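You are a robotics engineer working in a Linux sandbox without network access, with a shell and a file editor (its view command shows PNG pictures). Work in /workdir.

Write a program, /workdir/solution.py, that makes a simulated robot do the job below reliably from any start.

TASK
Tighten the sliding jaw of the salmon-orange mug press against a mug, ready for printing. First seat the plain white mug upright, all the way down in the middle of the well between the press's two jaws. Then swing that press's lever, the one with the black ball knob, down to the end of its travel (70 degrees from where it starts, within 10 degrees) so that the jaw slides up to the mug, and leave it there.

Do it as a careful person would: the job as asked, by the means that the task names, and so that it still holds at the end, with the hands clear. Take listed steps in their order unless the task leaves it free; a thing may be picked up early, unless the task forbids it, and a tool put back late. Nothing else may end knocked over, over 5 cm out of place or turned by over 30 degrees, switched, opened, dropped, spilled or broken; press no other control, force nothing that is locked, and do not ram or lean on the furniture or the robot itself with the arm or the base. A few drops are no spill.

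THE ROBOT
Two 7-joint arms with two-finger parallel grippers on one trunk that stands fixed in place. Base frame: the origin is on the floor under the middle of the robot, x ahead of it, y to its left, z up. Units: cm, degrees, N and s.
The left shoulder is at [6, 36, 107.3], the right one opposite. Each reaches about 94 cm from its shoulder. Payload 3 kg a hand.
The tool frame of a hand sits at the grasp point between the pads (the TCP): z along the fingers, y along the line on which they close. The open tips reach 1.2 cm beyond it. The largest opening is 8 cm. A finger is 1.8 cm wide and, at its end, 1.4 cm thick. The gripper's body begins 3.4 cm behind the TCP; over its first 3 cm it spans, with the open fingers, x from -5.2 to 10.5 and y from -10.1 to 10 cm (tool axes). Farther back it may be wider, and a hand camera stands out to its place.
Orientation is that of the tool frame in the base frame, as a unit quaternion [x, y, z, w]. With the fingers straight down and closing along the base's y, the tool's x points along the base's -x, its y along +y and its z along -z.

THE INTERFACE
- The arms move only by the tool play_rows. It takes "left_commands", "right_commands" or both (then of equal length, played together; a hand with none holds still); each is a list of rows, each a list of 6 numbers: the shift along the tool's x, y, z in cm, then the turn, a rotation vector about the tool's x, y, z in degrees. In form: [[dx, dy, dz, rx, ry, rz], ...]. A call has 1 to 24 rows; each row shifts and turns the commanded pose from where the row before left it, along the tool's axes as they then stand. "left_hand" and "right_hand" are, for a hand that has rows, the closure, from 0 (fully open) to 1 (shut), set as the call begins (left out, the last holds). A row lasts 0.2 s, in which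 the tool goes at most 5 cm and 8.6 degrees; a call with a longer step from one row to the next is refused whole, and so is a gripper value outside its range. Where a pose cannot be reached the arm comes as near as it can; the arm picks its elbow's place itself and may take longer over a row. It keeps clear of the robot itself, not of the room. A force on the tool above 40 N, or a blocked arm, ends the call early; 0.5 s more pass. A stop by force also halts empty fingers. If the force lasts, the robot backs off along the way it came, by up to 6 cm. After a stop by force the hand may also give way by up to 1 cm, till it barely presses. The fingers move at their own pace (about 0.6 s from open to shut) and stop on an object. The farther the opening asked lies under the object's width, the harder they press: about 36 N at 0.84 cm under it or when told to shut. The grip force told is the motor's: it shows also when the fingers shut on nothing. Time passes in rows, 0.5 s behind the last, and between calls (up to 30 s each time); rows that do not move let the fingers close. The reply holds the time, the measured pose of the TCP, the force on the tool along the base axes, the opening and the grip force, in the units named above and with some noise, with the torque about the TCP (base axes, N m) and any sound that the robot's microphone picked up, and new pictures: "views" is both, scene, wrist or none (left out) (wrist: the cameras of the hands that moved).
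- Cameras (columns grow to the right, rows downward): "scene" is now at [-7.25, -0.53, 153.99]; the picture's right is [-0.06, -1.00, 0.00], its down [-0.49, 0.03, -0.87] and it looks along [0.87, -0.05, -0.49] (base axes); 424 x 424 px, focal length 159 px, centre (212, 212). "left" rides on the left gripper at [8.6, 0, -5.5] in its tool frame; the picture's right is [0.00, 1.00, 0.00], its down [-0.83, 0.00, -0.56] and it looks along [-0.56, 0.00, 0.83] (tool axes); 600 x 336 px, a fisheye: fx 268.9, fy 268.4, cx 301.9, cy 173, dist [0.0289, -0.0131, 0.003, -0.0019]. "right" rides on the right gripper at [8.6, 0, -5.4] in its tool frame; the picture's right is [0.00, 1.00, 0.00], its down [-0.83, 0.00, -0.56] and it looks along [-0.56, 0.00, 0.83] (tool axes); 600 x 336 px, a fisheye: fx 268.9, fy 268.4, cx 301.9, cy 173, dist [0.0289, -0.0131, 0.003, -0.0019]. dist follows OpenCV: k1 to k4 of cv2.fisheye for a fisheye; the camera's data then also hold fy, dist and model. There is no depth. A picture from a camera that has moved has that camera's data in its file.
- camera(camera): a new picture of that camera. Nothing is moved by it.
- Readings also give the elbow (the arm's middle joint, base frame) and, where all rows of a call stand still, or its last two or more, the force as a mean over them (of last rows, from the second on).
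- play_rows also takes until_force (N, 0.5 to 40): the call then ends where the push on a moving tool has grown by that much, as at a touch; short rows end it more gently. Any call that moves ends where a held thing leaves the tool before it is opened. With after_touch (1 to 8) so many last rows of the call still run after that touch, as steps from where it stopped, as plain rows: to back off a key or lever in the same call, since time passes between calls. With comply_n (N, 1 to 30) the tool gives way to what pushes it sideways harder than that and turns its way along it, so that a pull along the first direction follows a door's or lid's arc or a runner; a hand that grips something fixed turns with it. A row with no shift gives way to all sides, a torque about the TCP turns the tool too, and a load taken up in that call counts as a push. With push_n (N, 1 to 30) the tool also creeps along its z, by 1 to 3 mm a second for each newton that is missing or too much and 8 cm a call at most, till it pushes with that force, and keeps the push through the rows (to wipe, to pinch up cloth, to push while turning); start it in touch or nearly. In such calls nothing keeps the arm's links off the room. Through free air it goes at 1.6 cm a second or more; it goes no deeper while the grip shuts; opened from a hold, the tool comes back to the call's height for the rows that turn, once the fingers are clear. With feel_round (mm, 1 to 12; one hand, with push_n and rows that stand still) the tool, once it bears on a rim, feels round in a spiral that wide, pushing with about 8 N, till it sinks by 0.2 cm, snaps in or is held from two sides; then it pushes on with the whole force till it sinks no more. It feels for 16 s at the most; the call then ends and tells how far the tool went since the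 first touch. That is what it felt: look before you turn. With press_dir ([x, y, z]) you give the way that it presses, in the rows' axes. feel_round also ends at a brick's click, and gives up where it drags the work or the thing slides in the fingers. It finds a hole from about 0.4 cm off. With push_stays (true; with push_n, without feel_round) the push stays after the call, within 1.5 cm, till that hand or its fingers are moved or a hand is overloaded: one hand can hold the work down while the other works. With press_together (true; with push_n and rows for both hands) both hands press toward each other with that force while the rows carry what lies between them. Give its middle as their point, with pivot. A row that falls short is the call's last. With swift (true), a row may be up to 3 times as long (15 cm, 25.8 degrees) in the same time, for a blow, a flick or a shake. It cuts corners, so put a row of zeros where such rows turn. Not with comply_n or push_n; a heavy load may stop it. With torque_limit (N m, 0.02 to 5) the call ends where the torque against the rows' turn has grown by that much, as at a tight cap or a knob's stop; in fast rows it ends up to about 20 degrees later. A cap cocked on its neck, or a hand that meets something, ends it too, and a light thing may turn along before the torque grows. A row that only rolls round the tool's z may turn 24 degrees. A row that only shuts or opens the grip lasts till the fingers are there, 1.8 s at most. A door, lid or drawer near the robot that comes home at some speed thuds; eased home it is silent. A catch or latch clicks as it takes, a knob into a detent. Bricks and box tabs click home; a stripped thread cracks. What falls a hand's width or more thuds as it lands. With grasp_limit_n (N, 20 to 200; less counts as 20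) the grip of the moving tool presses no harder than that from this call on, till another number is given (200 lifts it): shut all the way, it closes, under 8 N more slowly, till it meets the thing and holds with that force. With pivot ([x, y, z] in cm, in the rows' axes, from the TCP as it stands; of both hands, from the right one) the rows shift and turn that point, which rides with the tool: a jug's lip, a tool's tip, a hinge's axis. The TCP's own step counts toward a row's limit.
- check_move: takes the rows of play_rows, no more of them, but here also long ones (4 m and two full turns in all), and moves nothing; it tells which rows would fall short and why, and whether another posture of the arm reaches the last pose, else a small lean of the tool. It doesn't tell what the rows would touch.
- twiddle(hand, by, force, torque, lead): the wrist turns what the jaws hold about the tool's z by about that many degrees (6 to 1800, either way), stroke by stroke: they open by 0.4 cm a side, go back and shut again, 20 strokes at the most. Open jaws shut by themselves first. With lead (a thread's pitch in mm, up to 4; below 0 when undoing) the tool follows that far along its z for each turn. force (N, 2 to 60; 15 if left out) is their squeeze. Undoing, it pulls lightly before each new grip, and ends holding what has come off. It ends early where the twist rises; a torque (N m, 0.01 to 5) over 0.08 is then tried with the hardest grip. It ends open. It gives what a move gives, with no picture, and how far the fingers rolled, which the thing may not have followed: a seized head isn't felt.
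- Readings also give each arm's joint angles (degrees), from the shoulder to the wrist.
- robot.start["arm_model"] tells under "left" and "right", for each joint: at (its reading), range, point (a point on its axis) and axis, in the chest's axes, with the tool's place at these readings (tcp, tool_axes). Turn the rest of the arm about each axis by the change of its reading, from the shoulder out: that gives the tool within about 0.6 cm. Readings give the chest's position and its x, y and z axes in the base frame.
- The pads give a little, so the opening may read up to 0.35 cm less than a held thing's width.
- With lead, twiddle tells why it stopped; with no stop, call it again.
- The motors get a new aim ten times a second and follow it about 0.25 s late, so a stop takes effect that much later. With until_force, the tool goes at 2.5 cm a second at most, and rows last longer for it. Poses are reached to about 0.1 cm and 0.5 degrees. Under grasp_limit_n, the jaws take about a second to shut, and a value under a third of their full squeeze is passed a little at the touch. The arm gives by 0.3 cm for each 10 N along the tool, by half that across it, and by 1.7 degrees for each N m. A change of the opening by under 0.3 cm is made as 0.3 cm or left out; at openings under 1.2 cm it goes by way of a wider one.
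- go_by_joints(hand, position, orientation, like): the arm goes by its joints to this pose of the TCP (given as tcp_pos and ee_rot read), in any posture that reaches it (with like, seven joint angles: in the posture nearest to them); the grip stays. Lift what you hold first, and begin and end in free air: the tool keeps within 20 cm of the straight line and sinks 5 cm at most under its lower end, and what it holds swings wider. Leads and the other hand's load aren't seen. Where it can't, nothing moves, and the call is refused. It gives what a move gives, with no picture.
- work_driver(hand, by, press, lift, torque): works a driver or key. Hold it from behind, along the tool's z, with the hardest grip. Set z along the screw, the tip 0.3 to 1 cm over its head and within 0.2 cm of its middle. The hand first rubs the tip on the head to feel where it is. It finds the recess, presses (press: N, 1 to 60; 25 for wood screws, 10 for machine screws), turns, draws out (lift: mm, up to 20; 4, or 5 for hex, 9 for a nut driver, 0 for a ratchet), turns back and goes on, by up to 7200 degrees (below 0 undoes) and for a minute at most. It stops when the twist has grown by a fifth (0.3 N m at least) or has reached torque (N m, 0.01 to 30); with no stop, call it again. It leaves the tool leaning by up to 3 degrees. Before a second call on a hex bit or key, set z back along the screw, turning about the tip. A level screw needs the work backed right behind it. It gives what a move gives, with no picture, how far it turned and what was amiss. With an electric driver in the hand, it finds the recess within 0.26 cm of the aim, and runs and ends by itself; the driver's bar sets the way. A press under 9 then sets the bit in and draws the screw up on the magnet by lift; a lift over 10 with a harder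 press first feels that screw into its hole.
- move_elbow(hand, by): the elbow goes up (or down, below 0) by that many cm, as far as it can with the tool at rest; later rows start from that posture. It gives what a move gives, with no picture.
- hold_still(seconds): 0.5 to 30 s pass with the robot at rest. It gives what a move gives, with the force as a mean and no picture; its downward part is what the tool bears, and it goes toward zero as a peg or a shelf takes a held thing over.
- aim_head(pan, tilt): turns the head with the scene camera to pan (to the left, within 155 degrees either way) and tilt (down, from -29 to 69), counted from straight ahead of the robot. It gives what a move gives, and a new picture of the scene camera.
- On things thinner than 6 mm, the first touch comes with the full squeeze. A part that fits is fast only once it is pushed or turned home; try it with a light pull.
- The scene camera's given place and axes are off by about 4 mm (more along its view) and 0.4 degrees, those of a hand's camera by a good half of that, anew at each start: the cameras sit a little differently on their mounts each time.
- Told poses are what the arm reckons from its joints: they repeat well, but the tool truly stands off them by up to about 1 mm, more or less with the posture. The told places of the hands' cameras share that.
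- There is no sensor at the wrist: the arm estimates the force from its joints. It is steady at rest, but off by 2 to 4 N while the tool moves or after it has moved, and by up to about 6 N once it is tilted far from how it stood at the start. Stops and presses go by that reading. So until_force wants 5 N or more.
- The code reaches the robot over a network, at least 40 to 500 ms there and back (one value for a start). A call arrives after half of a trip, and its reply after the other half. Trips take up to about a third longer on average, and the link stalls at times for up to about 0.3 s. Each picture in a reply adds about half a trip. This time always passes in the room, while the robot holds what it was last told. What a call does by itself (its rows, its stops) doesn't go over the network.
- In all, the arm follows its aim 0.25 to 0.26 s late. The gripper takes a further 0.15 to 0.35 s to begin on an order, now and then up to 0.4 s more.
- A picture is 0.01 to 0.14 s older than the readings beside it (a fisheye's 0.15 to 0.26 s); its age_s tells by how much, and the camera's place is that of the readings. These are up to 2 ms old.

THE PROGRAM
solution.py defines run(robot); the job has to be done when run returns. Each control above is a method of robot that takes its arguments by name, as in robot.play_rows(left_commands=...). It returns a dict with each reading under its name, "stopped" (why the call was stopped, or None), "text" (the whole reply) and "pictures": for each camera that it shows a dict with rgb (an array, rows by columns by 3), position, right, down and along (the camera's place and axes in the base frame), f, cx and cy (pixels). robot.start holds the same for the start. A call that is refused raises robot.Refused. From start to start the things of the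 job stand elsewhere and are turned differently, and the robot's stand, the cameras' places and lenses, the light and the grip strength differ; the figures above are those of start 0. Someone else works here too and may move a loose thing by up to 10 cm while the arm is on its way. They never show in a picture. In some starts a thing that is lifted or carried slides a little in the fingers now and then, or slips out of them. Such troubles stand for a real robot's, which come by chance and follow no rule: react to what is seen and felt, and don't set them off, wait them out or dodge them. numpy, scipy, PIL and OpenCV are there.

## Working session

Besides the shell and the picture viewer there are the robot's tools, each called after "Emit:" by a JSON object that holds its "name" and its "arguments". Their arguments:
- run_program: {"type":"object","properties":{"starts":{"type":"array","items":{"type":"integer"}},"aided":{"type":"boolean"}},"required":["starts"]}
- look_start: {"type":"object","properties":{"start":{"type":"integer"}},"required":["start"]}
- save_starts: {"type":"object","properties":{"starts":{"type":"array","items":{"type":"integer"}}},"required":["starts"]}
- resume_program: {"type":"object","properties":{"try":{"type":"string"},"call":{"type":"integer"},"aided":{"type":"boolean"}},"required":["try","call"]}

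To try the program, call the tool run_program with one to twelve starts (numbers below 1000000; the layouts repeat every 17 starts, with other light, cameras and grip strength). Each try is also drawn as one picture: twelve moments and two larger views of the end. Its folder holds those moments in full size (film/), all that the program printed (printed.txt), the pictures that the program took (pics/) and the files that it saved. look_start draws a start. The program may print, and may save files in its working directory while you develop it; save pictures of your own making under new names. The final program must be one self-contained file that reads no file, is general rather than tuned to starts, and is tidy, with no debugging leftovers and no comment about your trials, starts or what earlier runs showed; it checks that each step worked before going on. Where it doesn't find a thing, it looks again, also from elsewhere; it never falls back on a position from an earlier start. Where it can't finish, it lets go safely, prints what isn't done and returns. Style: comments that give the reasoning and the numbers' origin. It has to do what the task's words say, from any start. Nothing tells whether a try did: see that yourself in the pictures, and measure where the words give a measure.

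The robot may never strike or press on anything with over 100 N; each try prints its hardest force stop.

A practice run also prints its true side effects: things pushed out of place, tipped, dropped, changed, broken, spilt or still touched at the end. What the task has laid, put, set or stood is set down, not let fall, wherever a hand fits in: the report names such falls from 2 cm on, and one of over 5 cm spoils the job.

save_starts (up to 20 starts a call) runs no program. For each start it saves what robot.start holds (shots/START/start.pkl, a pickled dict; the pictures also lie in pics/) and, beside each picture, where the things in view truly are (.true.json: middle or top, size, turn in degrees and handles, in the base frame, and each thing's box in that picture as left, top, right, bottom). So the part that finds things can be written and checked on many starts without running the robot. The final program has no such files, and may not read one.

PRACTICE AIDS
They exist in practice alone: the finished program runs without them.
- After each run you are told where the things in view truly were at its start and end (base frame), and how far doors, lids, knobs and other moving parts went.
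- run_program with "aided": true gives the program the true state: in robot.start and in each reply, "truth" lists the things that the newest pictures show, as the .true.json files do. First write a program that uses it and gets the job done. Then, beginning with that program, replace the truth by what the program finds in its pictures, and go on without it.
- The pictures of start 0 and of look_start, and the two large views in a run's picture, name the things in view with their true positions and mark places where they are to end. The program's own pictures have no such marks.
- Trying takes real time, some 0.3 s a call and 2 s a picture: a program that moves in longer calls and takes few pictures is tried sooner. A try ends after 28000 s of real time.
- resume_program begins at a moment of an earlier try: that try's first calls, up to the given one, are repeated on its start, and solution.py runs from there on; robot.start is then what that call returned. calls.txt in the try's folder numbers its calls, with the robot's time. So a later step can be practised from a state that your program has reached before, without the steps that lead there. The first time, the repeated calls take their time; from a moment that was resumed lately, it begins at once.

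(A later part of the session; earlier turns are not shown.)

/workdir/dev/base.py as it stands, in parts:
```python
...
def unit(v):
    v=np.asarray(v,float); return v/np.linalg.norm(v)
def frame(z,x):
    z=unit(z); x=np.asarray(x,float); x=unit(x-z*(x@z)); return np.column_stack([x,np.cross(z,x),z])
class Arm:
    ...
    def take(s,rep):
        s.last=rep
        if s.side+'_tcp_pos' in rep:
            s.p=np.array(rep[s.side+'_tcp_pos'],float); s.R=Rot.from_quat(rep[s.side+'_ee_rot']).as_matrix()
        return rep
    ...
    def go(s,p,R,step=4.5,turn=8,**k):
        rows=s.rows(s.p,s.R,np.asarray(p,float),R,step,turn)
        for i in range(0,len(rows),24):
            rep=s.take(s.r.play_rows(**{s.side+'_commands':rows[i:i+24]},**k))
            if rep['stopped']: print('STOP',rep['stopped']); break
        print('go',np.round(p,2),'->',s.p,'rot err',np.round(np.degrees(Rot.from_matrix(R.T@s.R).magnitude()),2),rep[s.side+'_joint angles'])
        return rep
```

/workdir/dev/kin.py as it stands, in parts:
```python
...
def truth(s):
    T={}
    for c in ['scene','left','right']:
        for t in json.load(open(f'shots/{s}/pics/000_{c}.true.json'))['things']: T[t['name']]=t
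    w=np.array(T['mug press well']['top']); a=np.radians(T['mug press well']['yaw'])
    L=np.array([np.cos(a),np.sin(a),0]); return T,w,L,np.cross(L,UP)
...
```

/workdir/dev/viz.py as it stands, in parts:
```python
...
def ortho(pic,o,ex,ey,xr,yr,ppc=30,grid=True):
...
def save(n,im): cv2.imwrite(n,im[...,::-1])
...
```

Emit:
{"name": "resume_program", "arguments": {"try": "runs/006_start2", "call": 76, "aided": true}}

```text
start 2: the program ran to its end; ended at 419 s after 204 calls; force stops 0; side effects: none; picture: runs/008_start2/film.png
truly, at the start (base frame, cm): blank mug middle [27.0, -72.0, 92.7], turned 159.0 degrees; mug press well top [50.9, -52.3, 94.0], turned -135.0 degrees; mug press clamp lever middle [43.1, -60.1, 106.2], turned to 0.0 degrees (shut 0.0, open 70.0); mug press jaw middle [46.2, -57.1, 98.3], slid to 0.0 (shut -0.1, open 2.3); mug press start button middle [38.2, -52.4, 91.0], slid to -0.0 (shut 0.0, open 0.4)
truly, at the end (base frame, cm): blank mug middle [52.6, -53.2, 98.8], turned -32.0 degrees; mug press well top [50.9, -52.3, 94.0], turned -135.0 degrees; mug press clamp lever middle [37.1, -54.1, 101.1], turned to 61.8 degrees (shut 0.0, open 70.0); mug press jaw middle [47.5, -55.8, 98.3], slid to 1.81 (shut -0.1, open 2.3); mug press start button middle [38.2, -52.4, 91.0], slid to -0.0 (shut 0.0, open 0.4); mug press power switch middle [49.5, -39.6, 90.5], turned to -25.0 degrees (shut -25.0, open 25.0); foil press power switch middle [15.2, -73.2, 90.3], turned to -25.0 degrees (shut -25.0, open 25.0); foil press ram middle [21.9, -88.4, 102.9], slid to -0.0 (shut -0.1, open 5.1); foil press table middle [21.1, -87.6, 94.2], slid to 0.0 (shut 0.0, open 10.0); print bench first top drawer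 middle [57.3, -50.3, 73.2], slid to 0.0 (shut 0.0, open 40.0)
truly, parts that move: mug press clamp lever turns from 0 (shut) to 70 (open) degrees: 0 at the start, 0 to 62.3 on the way, 61.8 at the end; mug press jaw slides from -1 (shut) to 23 (open) mm: 0 at the start, 0 to 18.3 on the way, 18.1 at the end; mug press start button slides from 0 (shut) to 4 (open) mm: -0 at the start, -0 to -0 on the way, -0 at the end; mug press power switch turns from -25 (shut) to 25 (open) degrees: -25 at the start, -25 to -25 on the way, -25 at the end; foil press power switch turns from -25 (shut) to 25 (open) degrees: -25 at the start, -25 to -25 on the way, -25 at the end; foil press ram slides from -1 (shut) to 51 (open) mm: -0 at the start, -0 to -0 on the way, -0 at the end; foil press table slides from 0 (shut) to 100 (open) mm: 0 at the start, 0 to 0 on the way, 0 at the end; print bench first top drawer slides from 0 (shut) to 400 (open) mm: 0 at the start, 0 to 0 on the way, 0 at the end
, 3.9, 131.2, 1.5, 69.3, 10.9]
set    [ 11.   -0.  113.5] F[ 0.2 -1.5  0.1] | mug [ 0.28 -0.13 98.7 ] 81.0 0 lever -0.0
push   [ 11.  -11.1 101.8] F[ 0.1 -3.4  5.8] | mug [-0.24  0.03 98.8 ] 78.0 0 lever 62.2
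  go [ 35.29 -52.27 108.85] -> [ 35.29 -52.3  108.54] rot err 0.0 [-34.6, -39.8, 4.9, 153.0, 3.5, 66.8, 12.8]
free   [ 11.  -11.  108.6] F[ 0.1  0.1 -0.4] | mug [-0.24  0.03 98.8 ] 78.0 0 lever 62.0
  go [ 43.11 -60.08 113.76] -> [ 43.06 -60.02 113.47] rot err 0.6 [-35.9, -21.2, 2.6, 131.5, 1.1, 69.1, 11.1]
  go [ 48.19 -49.54 101.9 ] -> [ 48.18 -49.58 101.64] rot err 0.3 [-42.1, -15.2, 23.9, 142.5, 7.8, 51.8, 108.2]
set    [ 10.9   0.1 113.6] F[ 1.7  1.  -0.1] | mug [ 0.26 -0.22 98.7 ] 87.0 0 lever 0.1
push   [ 11.  -10.9 101.8] F[ 4.9 -2.5  4.6] | mug [-0.19 -0.   98.7 ] 84.0 0 lever 61.5
free   [ 10.9 -11.  108.6] F[0.8 0.2 0.4] | mug [-0.19 -0.   98.8 ] 84.0 0 lever 61.4
  go [ 43.19 -60.16 113.75] -> [ 43.1  -60.08 113.43] rot err 0.4 [-34.4, -20.9, 1.2, 131.3, 0.6, 69.2, 11.6]
set    [ 11.   -0.  113.5] F[ 0.6  0.7 -0.5] | mug [ 0.35 -0.08 98.7 ] 90.0 0 lever 0.5
push   [ 11.  -10.9 102. ] F[2.6 0.4 6. ] | mug [-0.14  0.06 98.8 ] 88.0 0 lever 61.3
free   [ 11.1 -10.8 108.9] F[ 1.2  0.4 -0.2] | mug [-0.14  0.06 98.8 ] 88.0 0 lever 61.1
  go [ 43.12 -60.11 113.8 ] -> [ 43.03 -60.02 113.55] rot err 0.2 [-33.0, -21.0, 0.1, 131.2, -0.1, 69.6, 12.1]
set    [ 11.    0.  113.4] F[0.6 0.5 0.5] | mug [ 0.37 -0.08 98.7 ] 95.0 0 lever 0.5
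push   [ 11.  -10.9 102. ] F[ 0.6 -3.7  6.5] | mug [-0.15 -0.01 98.8 ] 94.0 0 lever 61.3
  go [ 35.44 -52.42 109.06] -> [ 35.5  -52.48 108.74] rot err 0.3 [-31.3, -39.2, 2.0, 152.3, 1.1, 66.9, 14.9]
free   [ 11.  -10.8 108.7] F[ 1.2  0.9 -0.6] | mug [-0.15 -0.01 98.7 ] 94.0 0 lever 61.1
  go [ 43.21 -60.19 113.77] -> [ 43.12 -60.13 113.49] rot err 0.5 [-32.1, -20.9, -0.9, 131.3, -0.1, 69.1, 12.1]
set    [ 11.    0.  113.4] F[-0.1  0.6  0.5] | mug [ 0.36 -0.06 98.7 ] 99.0 0 lever 0.5
push   [ 11.  -11.  101.9] F[ 1.1 -3.6  5.8] | mug [-0.2  0.  98.8] 97.0 0 lever 61.6
free   [ 11.  -10.9 108.7] F[ 0.6 -0.  -0.2] | mug [-0.2  0.  98.8] 97.0 0 lever 61.5
set    [ 11.    0.  113.5] F[ 1.2 -0.5  0.4] | mug [ 0.34 -0.09 98.7 ] 105.0 0 lever 0.0
push   [ 11.  -11.1 101.8] F[6.2 0.7 5. ] | mug [-0.22  0.11 98.8 ] 103.0 0 lever 62.2
  go [ 35.32 -52.26 108.8 ] -> [ 35.38 -52.24 108.5 ] rot err 0.2 [-28.2, -39.5, -0.7, 152.9, -0.5, 66.6, 16.1]
free   [ 10.9 -11.  108.5] F[ 1.7 -0.4 -1.9] | mug [-0.15  0.04 98.8 ] 103.0 0 lever 61.8
```

```bash
cd /workdir; head -4 runs/008_start2/printed.txt | cut -c1-150; cat dev/base.py > solution.py; cat >> solution.py <<'E'
def run(robot):
    a=Arm(robot,'right'); b=Arm(robot,'left')
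    shots=[]
    def view(b,cam,target,xdir):
        along=unit(target-cam)
        C=frame([-0.56,0,0.83],[0,1,0])
        R=frame(along,unit(np.cross(along,xdir)))@C.T
        b.go(cam-R@np.array([8.6,0,-5.4]),R)
        a.take(robot.hold_still(seconds=0.5))
        shots.append((robot.camera(camera='left')['pictures']['left'],a.p,a.R))
    a.go([45,-22,130],frame([0,0,-1],[0,-1,0]),right_hand=1-3/8)
    c=a.p+a.R@np.array([0,0,-6])
    view(b,c+np.array([0,27,-7]),c,np.array([0,0,1.]))
    a.go([45,-22,130],frame([0,0,-1],[-1,0,0]))
    view(b,c+np.array([0,27,-7]),c,np.array([0,0,1.]))
    pickle.dump(shots,open('shots.pkl','wb'))
E
```

```text
  go [ 43.15 -60.12 113.78] -> [ 43.13 -60.04 113.53] rot err 0.2 [-39.5, -20.8, 5.9, 130.9, 2.0, 69.8, 10.2]
set    [ 11.    0.  113.6] F[1.2 0.2 0.9] | mug [ 0.34 -0.08 98.7 ] 74.0 0 lever 0.5
push   [ 11.  -10.9 101.8] F[5.6 2.1 4. ] | mug [-0.19 -0.   98.7 ] 73.0 0 lever 61.7
free   [ 10.9 -10.9 108.7] F[ 0.6  0.3 -0.5] | mug [-0.19 -0.   98.7 ] 73.0 0 lever 61.6
```

Emit:
{"name": "run_program", "arguments": {"starts": [6], "aided": true}}

```text
start 6: the program ran to its end; ended at 14 s after 8 calls; force stops 0; side effects: none; picture: runs/009_start6/film.png
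truly, at the start (base frame, cm): blank mug middle [61.9, -30.1, 92.7], turned -125.0 degrees; mug press well top [68.0, -1.0, 94.0], turned -90.0 degrees; mug press clamp lever middle [68.0, -12.0, 106.2], turned to 0.0 degrees (shut 0.0, open 70.0); foil press lever middle [78.7, -47.0, 128.9], turned to -0.0 degrees (shut 0.0, open 80.0); foil press ram middle [73.0, -47.0, 102.9], slid to -0.0 (shut -0.1, open 5.1); mug press jaw middle [68.0, -7.7, 98.3], slid to 0.0 (shut -0.1, open 2.3); foil press power switch middle [57.5, -41.0, 90.3], turned to -25.0 degrees (shut -25.0, open 25.0); mug press power switch middle [58.0, 7.0, 90.5], turned to -25.0 degrees (shut -25.0, open 25.0)
truly, at the end (base frame, cm): blank mug middle [61.9, -30.1, 92.7], turned -125.0 degrees; mug press well top [68.0, -1.0, 94.0], turned -90.0 degrees; mug press clamp lever middle [68.0, -12.0, 106.2], turned to 0.0 degrees (shut 0.0, open 70.0); mug press jaw middle [68.0, -7.7, 98.3], slid to 0.0 (shut -0.1, open 2.3); mug press start button middle [59.1, -10.0, 91.0], slid to -0.0 (shut 0.0, open 0.4); mug press power switch middle [58.0, 7.0, 90.5], turned to -25.0 degrees (shut -25.0, open 25.0); foil press lever middle [78.7, -47.0, 128.9], turned to -0.0 degrees (shut 0.0, open 80.0)
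truly, parts that move: mug press clamp lever turns from 0 (shut) to 70 (open) degrees: 0 at the start, 0 to 0 on the way, 0 at the end; foil press lever turns from 0 (shut) to 80 (open) degrees: -0 at the start, -0 to -0 on the way, -0 at the end; foil press ram slides from -1 (shut) to 51 (open) mm: -0 at the start, -0 to -0 on the way, -0 at the end; mug press jaw slides from -1 (shut) to 23 (open) mm: 0 at the start, 0 to 0 on the way, 0 at the end; foil press power switch turns from -25 (shut) to 25 (open) degrees: -25 at the start, -25 to -25 on the way, -25 at the end; mug press power switch turns from -25 (shut) to 25 (open) degrees: -25 at the start, -25 to -25 on the way, -25 at the end; mug press start button slides from 0 (shut) to 4 (open) mm: -0 at the start, -0 to -0 on the way, -0 at the end
go [ 45 -22 130] -> [ 45.05 -22.05 129.92] rot err 0.32 [21.2, -23.5, -1.1, 109.2, -0.7, 94.3, -69.8]
go [ 45.05  -5.04 127.27] -> [ 45.08  -5.   127.33] rot err 0.1 [30.0, -0.2, 3.2, 137.2, 144.5, 107.6, 36.7]
go [ 45 -22 130] -> [ 45.   -22.05 130.07] rot err 0.16 [5.8, -23.9, 10.3, 108.9, 4.2, 94.8, 15.6]
go [ 45.05  -5.04 127.27] -> [ 45.07  -5.02 127.19] rot err 0.12 [29.9, 0.0, 3.1, 137.2, 144.3, 107.7, 36.6]
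```

```bash
cd /workdir; cat > t1.py <<'E'
from dev.viz import *
S=pickle.load(open(sorted(glob.glob('runs/*_start6/shots.pkl'))[-1],'rb'))
pic,p,R=S[0]
a=ortho(pic,p-4*R[:,0],R[:,1],R[:,2],(-12,12),(-18,3),28)
pic,p,R=S[1]
b=ortho(pic,p+3*R[:,1],R[:,0],R[:,2],(-12,12),(-18,3),28)
save('pics/v.png',np.hstack([a,b]))
E
python3 t1.py
```

```text
(no output)
```

View /workdir/pics/v.png

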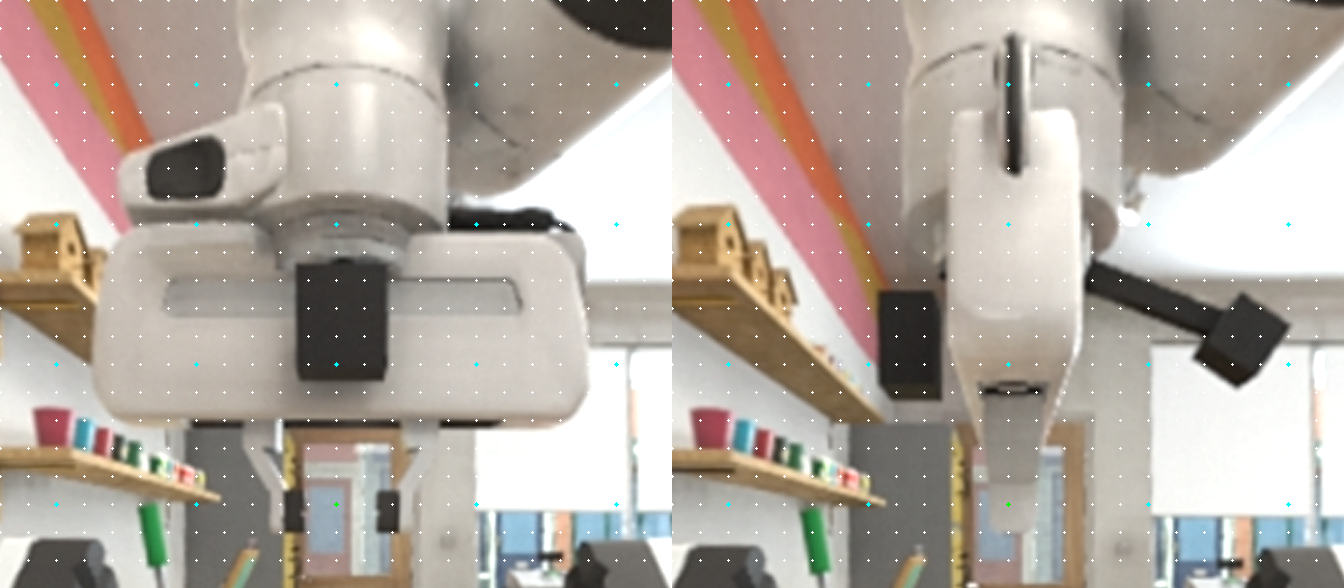

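```bash
cd /workdir; cat > dev/aided2.py <<'E'
import itertools, pickle
import numpy as np, cv2
from scipy.spatial.transform import Rotation as Rot
np.set_printoptions(suppress=True)
UP=np.array([0,0,1.])
BENCH=88.; WELL_Z=94.; JAW_TOP=102.5; MUG_R=4.1; WALL_R=3.9; MUG_H=9.5
def heading(a): a=np.radians(a); return np.array([np.cos(a),np.sin(a),0])
def wrap(a): return (a+180)%360-180
def bearing(v): return np.degrees(np.arctan2(v[1],v[0]))
def turn(axis,a): return Rot.from_euler(axis,a,degrees=True).as_matrix()
DOWN=np.diag([1.,-1,-1])
class Pose:
    def __init__(s,p,R=np.eye(3)): s.p=np.asarray(p,float); s.R=R
    def __matmul__(s,o): return Pose(s.out(o.p),s.R@o.R)
    def inv(s): return Pose(-s.p@s.R,s.R.T)
    def out(s,P): return np.asarray(P,float)@s.R.T+s.p
    def into(s,P): return (np.asarray(P,float)-s.p)@s.R
    def raised(s,dz): return Pose(s.p+dz*UP,s.R)
    @property
    def yaw(s): return bearing(s.R[:,0])
def level(x,y,z,yaw=0): return Pose([x,y,z],turn('z',yaw))
def shell(x0,x1,y0,y1,z0,z1):
    g=[np.linspace(a,b,int((b-a)/1.6)+2) for a,b in((x0,x1),(y0,y1),(z0,z1))]
    return np.array([(x,y,z) for x,y,z in itertools.product(*g) if (x in(x0,x1))+(y in(y0,y1))+(z in(z0,z1))>=2])
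ring=np.array([heading(a) for a in range(0,360,15)])
FINGERS=np.vstack([shell(-.9,.9,-2.9,2.9,-.9,1.2),shell(-1.1,1.1,-4.1,4.1,-3.4,-2.5)])
HAND=np.vstack([shell(-2.2,2.2,-10.2,10.2,-10.3,-3.4),shell(-5.2,-2.2,-1.6,1.6,-8.3,-4.1),shell(2.2,10.5,-1.4,1.4,-9.3,-4.8),
   *[ring*4.7-z*UP for z in(11,13,15,17)],shell(4,9,-2.8,2.8,-15.5,-11)@turn('z',-45).T])
OBST=np.array([(-10.5,12.6,-8.2,8.2,94),(-7,8.4,-4.4,4.4,102.5),(10,12.2,-1.6,1.6,98.5),(9.4,12.6,-1.6,1.6,110.2),
   (37,55,-11.5,17,94),(39.5,52.5,-6,10,96),(40.5,51.5,1,16,112.5),(43.5,48.5,5,13,136)])
def clearance(P):
    P=P[...,None,:]
    du=np.maximum(np.maximum(OBST[:,0]-P[...,0],P[...,0]-OBST[:,1]),0); dv=np.maximum(np.maximum(OBST[:,2]-P[...,1],P[...,1]-OBST[:,3]),0)
    return np.maximum(np.hypot(du,dv),P[...,2]-OBST[:,4]).min()
class Arm:
    def __init__(s,robot,side):
        s.r=robot; s.side=side; s.take(robot.start)
        m=robot.start['arm_model'][side]
        s.shoulder=np.array(robot.start['chest position'])+m['point'][0]
        lo,hi=m['range'][6]; s.mid=np.sign(m['axis'][6][2])*(lo+hi)/2; s.half=(hi-lo)/2
    def take(s,rep):
        s.last=rep; s.pose=Pose(rep[s.side+'_tcp_pos'],Rot.from_quat(rep[s.side+'_ee_rot']).as_matrix()); s.gap=rep[s.side+'_finger_gap']
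        return rep
    def twist(s,P): return wrap(P.yaw-180-bearing(P.p-s.shoulder)-s.mid)
    def spare(s,P):
        z=P.R[:,2]; d=P.p-20.7*z-s.shoulder; al=d@z
        return 71.9-np.hypot(np.linalg.norm(d-al*z)-8.8,al)
    def near(s,P): return np.linalg.norm((P.p-20.7*P.R[:,2]-s.shoulder)[:2])
    def rows(s,A,B,step,rate,about):
        dy=s.twist(B)-s.twist(A)+wrap(bearing(B.p-s.shoulder)-bearing(A.p-s.shoulder))
        rest=Rot.from_matrix((turn('z',dy)@A.R).T@B.R).as_rotvec()
        a,b=A.out(about),B.out(about)
        n=max(1,int(np.ceil(max(np.linalg.norm(b-a)/step,(abs(dy)+np.degrees(np.linalg.norm(rest)))/rate))))
        out=[];last=A
        for t in np.arange(1,n+1)/n:
            R=turn('z',dy*t)@A.R@Rot.from_rotvec(rest*t).as_matrix(); P=Pose(a+(b-a)*t-R@about,R)
            d=last.inv()@P; out.append(np.r_[d.p,Rot.from_matrix(d.R).as_rotvec(degrees=True)].tolist()); last=P
        return out
    def go(s,*poses,step=4.,rate=8.,about=np.zeros(3),**k):
        rows=[r for A,B in zip((s.pose,)+poses,poses) for r in s.rows(A,B,step,rate,about)]
        for i in range(0,len(rows),24):
            rep=s.take(s.r.play_rows(**{s.side+'_commands':rows[i:i+24]},**k))
            if rep['stopped']: print('  STOP',rep['stopped'][:110],s.pose.p[2]); return rep
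        d=s.pose.inv()@poses[-1]; e=np.linalg.norm(d.p); er=np.degrees(Rot.from_matrix(d.R).magnitude())
        if e>.35 or er>1: print('  SHORT',np.round(poses[-1].p,2),'->',s.pose.p,'rot err %.1f'%er,rep[s.side+'_joint angles'])
        return rep
    def jaws(s,gap,n=4,**k):
        return s.take(s.r.play_rows(**{s.side+'_commands':[[0]*6]*n,s.side+'_hand':1-gap/8},**k))
def pinch(az,flip,lean):
    return Pose(WALL_R*heading(az)+(MUG_H-2.1+abs(lean)/40)*UP,turn('z',az-90*flip)@DOWN@turn('y',lean))
def pen(m): return np.inf if m<.15 else max(0,1-m)**2
CARRY=JAW_TOP+.9
def strain(arm,P): return pen(arm.spare(P)/1.5)+pen((arm.half-abs(arm.twist(P)))/25)+pen((arm.near(P)-20)/10)
AZ=np.arange(0,360,5); STYLES=list(itertools.product((1,-1),(0,12,-12,24,-24)))
def table(arm,press,x,y,z,top,pts):
    T=np.zeros((len(STYLES),len(AZ)))
    for (i,st),(j,az) in itertools.product(enumerate(STYLES),enumerate(AZ)):
        P=level(x,y,z)@pinch(az,*st)
        T[i,j]=strain(arm,press@P.raised(top-z))+abs(st[1])/200
        if np.isfinite(T[i,j]): T[i,j]+=2*pen(clearance(P.out(pts))/2)
    return T
SPOT=(25,-10)
class Planner:
    def __init__(s,arm,press):
        s.arm,s.press=arm,press
        s.all=np.vstack([HAND,FINGERS])
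        s.spot=table(arm,press,*SPOT,BENCH,BENCH+2,s.all)
        s.seat=table(arm,press,.6,0,WELL_Z,CARRY,HAND)+table(arm,press,8,-11,CARRY,CARRY,HAND)*.5+[pen((21-abs(abs(wrap(az))-81))/12) for az in AZ]
    def direct(s,pick,h):
        # pick az (rows) against seat az (columns)
        sep=np.array([pen((abs(wrap(az-h))-25)/20) for az in AZ])
        psi=np.abs(np.abs(wrap(h+AZ[None,:]-AZ[:,None]))-90)
        fit=np.where(psi>14,np.inf,(psi/20)**2)
        C=(pick+sep)[:,:,None]+fit+s.seat[:,None,:]
        i,j,k=np.unravel_index(C.argmin(),C.shape)
        return C[i,j,k],STYLES[i],AZ[j],AZ[k]
    def plan(s,mug):
        h=mug.yaw; pick=table(s.arm,s.press,*mug.p[:2],BENCH,BENCH+2,s.all)
        d=s.direct(pick,h)
        sep=np.array([pen((abs(wrap(az-h))-25)/20) for az in AZ])
        best=(np.inf,)
        for k in range(0,len(AZ),2):
            C=pick+sep+np.roll(s.spot,-k,1); i,j=np.unravel_index(C.argmin(),C.shape)
            c=C[i,j]+s.direct(s.spot,h+AZ[k])[0]+.45+abs(wrap(AZ[k]))/2000
            if c<best[0]: best=(c,STYLES[i],AZ[j],AZ[j]+AZ[k])
        print('plan direct',d,'staged',best)
        ok=d[0]<=best[0]; c,st,a0,a1=d if ok else best
        return ok,pinch(a0-h,*st),h+a1-a0
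def run(robot):
    shots=[]
    T={t['name']:t for t in robot.start['truth']}
    if 'mug press well' not in T: T['mug press well']={'top':[1,73,94],'yaw':0}
    press=level(*T['mug press well']['top'][:2],0,T['mug press well']['yaw'])
    side='right' if press.out([20,0,0])[1]<0 else 'left'
    a=Arm(robot,side); b=Arm(robot,'left' if side=='right' else 'right')
    b.go(Pose(b.shoulder+[32,0,25],turn('z',180)@DOWN))
    def look(tag):
        r=a.take(robot.hold_still(seconds=0.5))
        s='%-6s F%s gap %.2f'%(tag,r[side+'_force'],a.gap)
        r=robot.camera(camera=side)
        for t in r['truth']: T[t['name']]=t
        shots.append(dict(tag=tag,pic=r['pictures'][side],p=a.pose.p,R=a.pose.R,gap=a.gap,truth=r['truth'],press=(press.p,press.yaw)))
        pickle.dump(shots,open('shots.pkl','wb'))
        m=T['blank mug']; c=press.into(np.array(m['centre'])-1.85*heading(m['yaw'])); h=wrap(m['yaw']-press.yaw)
        print(s,'| mug',c[:2].round(2),m['foot_top_z'],round(h),'tilt',m['tilt'],'lever',T.get('mug press clamp lever',{}).get('now'))
        return level(c[0],c[1],BENCH,h)
    def view(t,z,tag):
        d=t-a.shoulder; d[2]=0; d/=np.linalg.norm(d); P=Pose(np.r_[t[:2],z]-4*d,turn('z',bearing(-d))@DOWN)
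        while a.spare(P)<1.5: P.p-=d*.5
        a.go(P); return look(tag)
    view(press.out([2,0,0]),120,'press')
    mug=view(press.out([25,0,0]),120,'over')
    pl=Planner(a,press)
    def carry(*places,**k): return a.go(*[press@P@G for P in places],about=G.inv().p,**k)
    for attempt in range(6):
        isdirect,G,h=pl.plan(mug)
        P=press@mug@G; hover=P.raised(17)
        while a.spare(hover)<.5: hover.p+=(a.shoulder-hover.p)*[.01,.01,0]
        a.go(Pose(np.r_[a.pose.p[:2],hover.p[2]],a.pose.R),hover,**{side+'_hand':1-3/8})
        m1=look('pre')
        if np.linalg.norm(m1.p-mug.p)>.5: mug=m1; continue
        r=a.go(P.raised(5),step=2,until_force=10)
        r=a.go(P,step=1.5,until_force=10)
        a.jaws(0); look('shut')
        carry(mug.raised(2),step=.7); look('lift')
        carry(level(*SPOT,BENCH+2,mug.yaw),level(*SPOT,BENCH+2,h),step=1.5,rate=6); look('turned')
        if a.gap<.1: a.go(a.pose.raised(18)); mug=view(press.out([25,0,0]),120,'over'); continue
        if isdirect: break
        carry(level(*SPOT,BENCH-1,h),step=.25,until_force=6); look('set')
        a.jaws(3); a.go(a.pose.raised(17)); mug=look('left')
    carry(level(*SPOT,CARRY,h),level(8,-11,CARRY,h),level(.8,0,CARRY,h),step=2); look('above')
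    carry(level(.8,0,WELL_Z+1,h),step=1,until_force=8); look('in')
    carry(level(.3,0,WELL_Z+.8,h),level(.3,0,WELL_Z-1,h),step=.25,until_force=6); look('seat')
    a.jaws(2); a.go(a.pose.raised(9),step=2); look('freed')
    for lean in (0,10,20,30):
        R=press.R@turn('z',-90)@DOWN@turn('y',-lean)
        def ball(ang): t=np.radians(ang); return Pose(press.out([11,-12*np.sin(t),96.5+12*np.cos(t)]),R)
        up=ball(0)@Pose([0,0,-5])
        if a.spare(up)>1.5: break
    print('lean',lean)
    back=Pose(press.out([5,-8,116]),a.pose.R)
    a.go(back,Pose(back.p,R),up,**{side+'_hand':.2}); look('knob')
    a.go(ball(0),step=1.5,until_force=10)
    a.jaws(0,6)
    a.go(*[ball(x) for x in range(4,53,4)],until_force=25)
    a.go(*[ball(x) for x in range(53,75)],until_force=15); look('pushed')
    a.jaws(6.5); a.go(a.pose.raised(12)); look('let')
    view(press.out([6,-4,0]),118,'end')
E
cp dev/aided2.py solution.py; cat > t3.py <<'E'
from dev.aided2 import *
from dev.kin import truth
import time
class R: pass
for s in range(17):
    r=R(); r.start=pickle.load(open(f'shots/{s}/start.pkl','rb')); T,w,L,F=truth(s)
    press=level(*w[:2],0,T['mug press well']['yaw']); a=Arm(r,'right' if press.out([20,0,0])[1]<0 else 'left')
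    m=T['blank mug']; c=press.into(np.array(m['centre'])-1.85*heading(m['yaw']))
    t=time.time(); print(s,c[:2].round(1),round(wrap(m['yaw']-press.yaw)),end=' '); Planner(a,press).plan(level(*c[:2],88,m['yaw']-press.yaw))
print(time.time()-t)
E
python3 t3.py | sed 's/np.float64//g; s/np.int64//g; s/\(\.[0-9][0-9]\)[0-9]*/\1/g'
```

```text
0 [31.8  0.3] 70 plan direct ((0.02), (1, 0), (265), (285)) staged ((0.47), (1, 0), (160), (170))
1 [27.1  4. ] -43 plan direct ((0.10), (1, 0), (155), (290)) staged ((0.55), (1, 0), (80), (90))
2 [30.1 -1.3] -66 plan direct ((0.03), (1, 0), (135), (290)) staged ((0.48), (1, 0), (120), (470))
3 [18.4  3. ] -62 plan direct ((1.21), (1, 0), (330), (290)) staged ((1.02), (1, -12), (70), (410))
4 [24.1  3.7] 20 plan direct ((0.84), (1, 0), (55), (295)) staged ((0.59), (1, 0), (65), (405))
5 [31.  0.] 151 plan direct ((0.85), (1, 0), (185), (290)) staged ((0.50), (1, 0), (270), (270))
6 [27.6 -5. ] -35 plan direct ((0.22), (-1, 0), (140), (265)) staged ((0.54), (1, 0), (55), (55))
7 [19.3 -4.2] 79 plan direct ((0.00), (1, 0), (275), (285)) staged ((0.45), (1, 0), (15), (15))
8 [32. -2.] -122 plan direct ((0.54), (-1, 0), (70), (95)) staged ((0.63), (-1, 0), (75), (75))
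9 [21.6 -3.3] 105 plan direct ((0.04), (1, 0), (305), (290)) staged ((0.49), (1, 0), (0), (0))
10 [22.8 -1.8] 133 plan direct ((0.01), (1, 0), (315), (270)) staged ((0.46), (1, 0), (0), (0))
11 [20.3 -3.8] 84 plan direct ((0.00), (1, 0), (270), (275)) staged ((0.45), (1, 0), (15), (15))
12 [25.5 -4.4] -175 plan direct ((0.02), (1, 0), (20), (285)) staged ((0.47), (1, 0), (0), (0))
13 [17.4 -2.1] -78 plan direct ((1.27), (-1, -12), (250), (70)) staged ((0.46), (1, 0), (55), (55))
14 [31.3  2.1] -177 plan direct ((0.81), (-1, 0), (150), (70)) staged ((0.46), (1, 0), (230), (230))
15 [26.7  3.7] -166 plan direct ((0.22), (1, 0), (40), (290)) staged ((0.50), (1, 0), (45), (45))
16 [17.3 -5.7] 58 plan direct ((0.21), (1, 0), (265), (290)) staged ((0.48), (1, 0), (5), (5))
0.32
```

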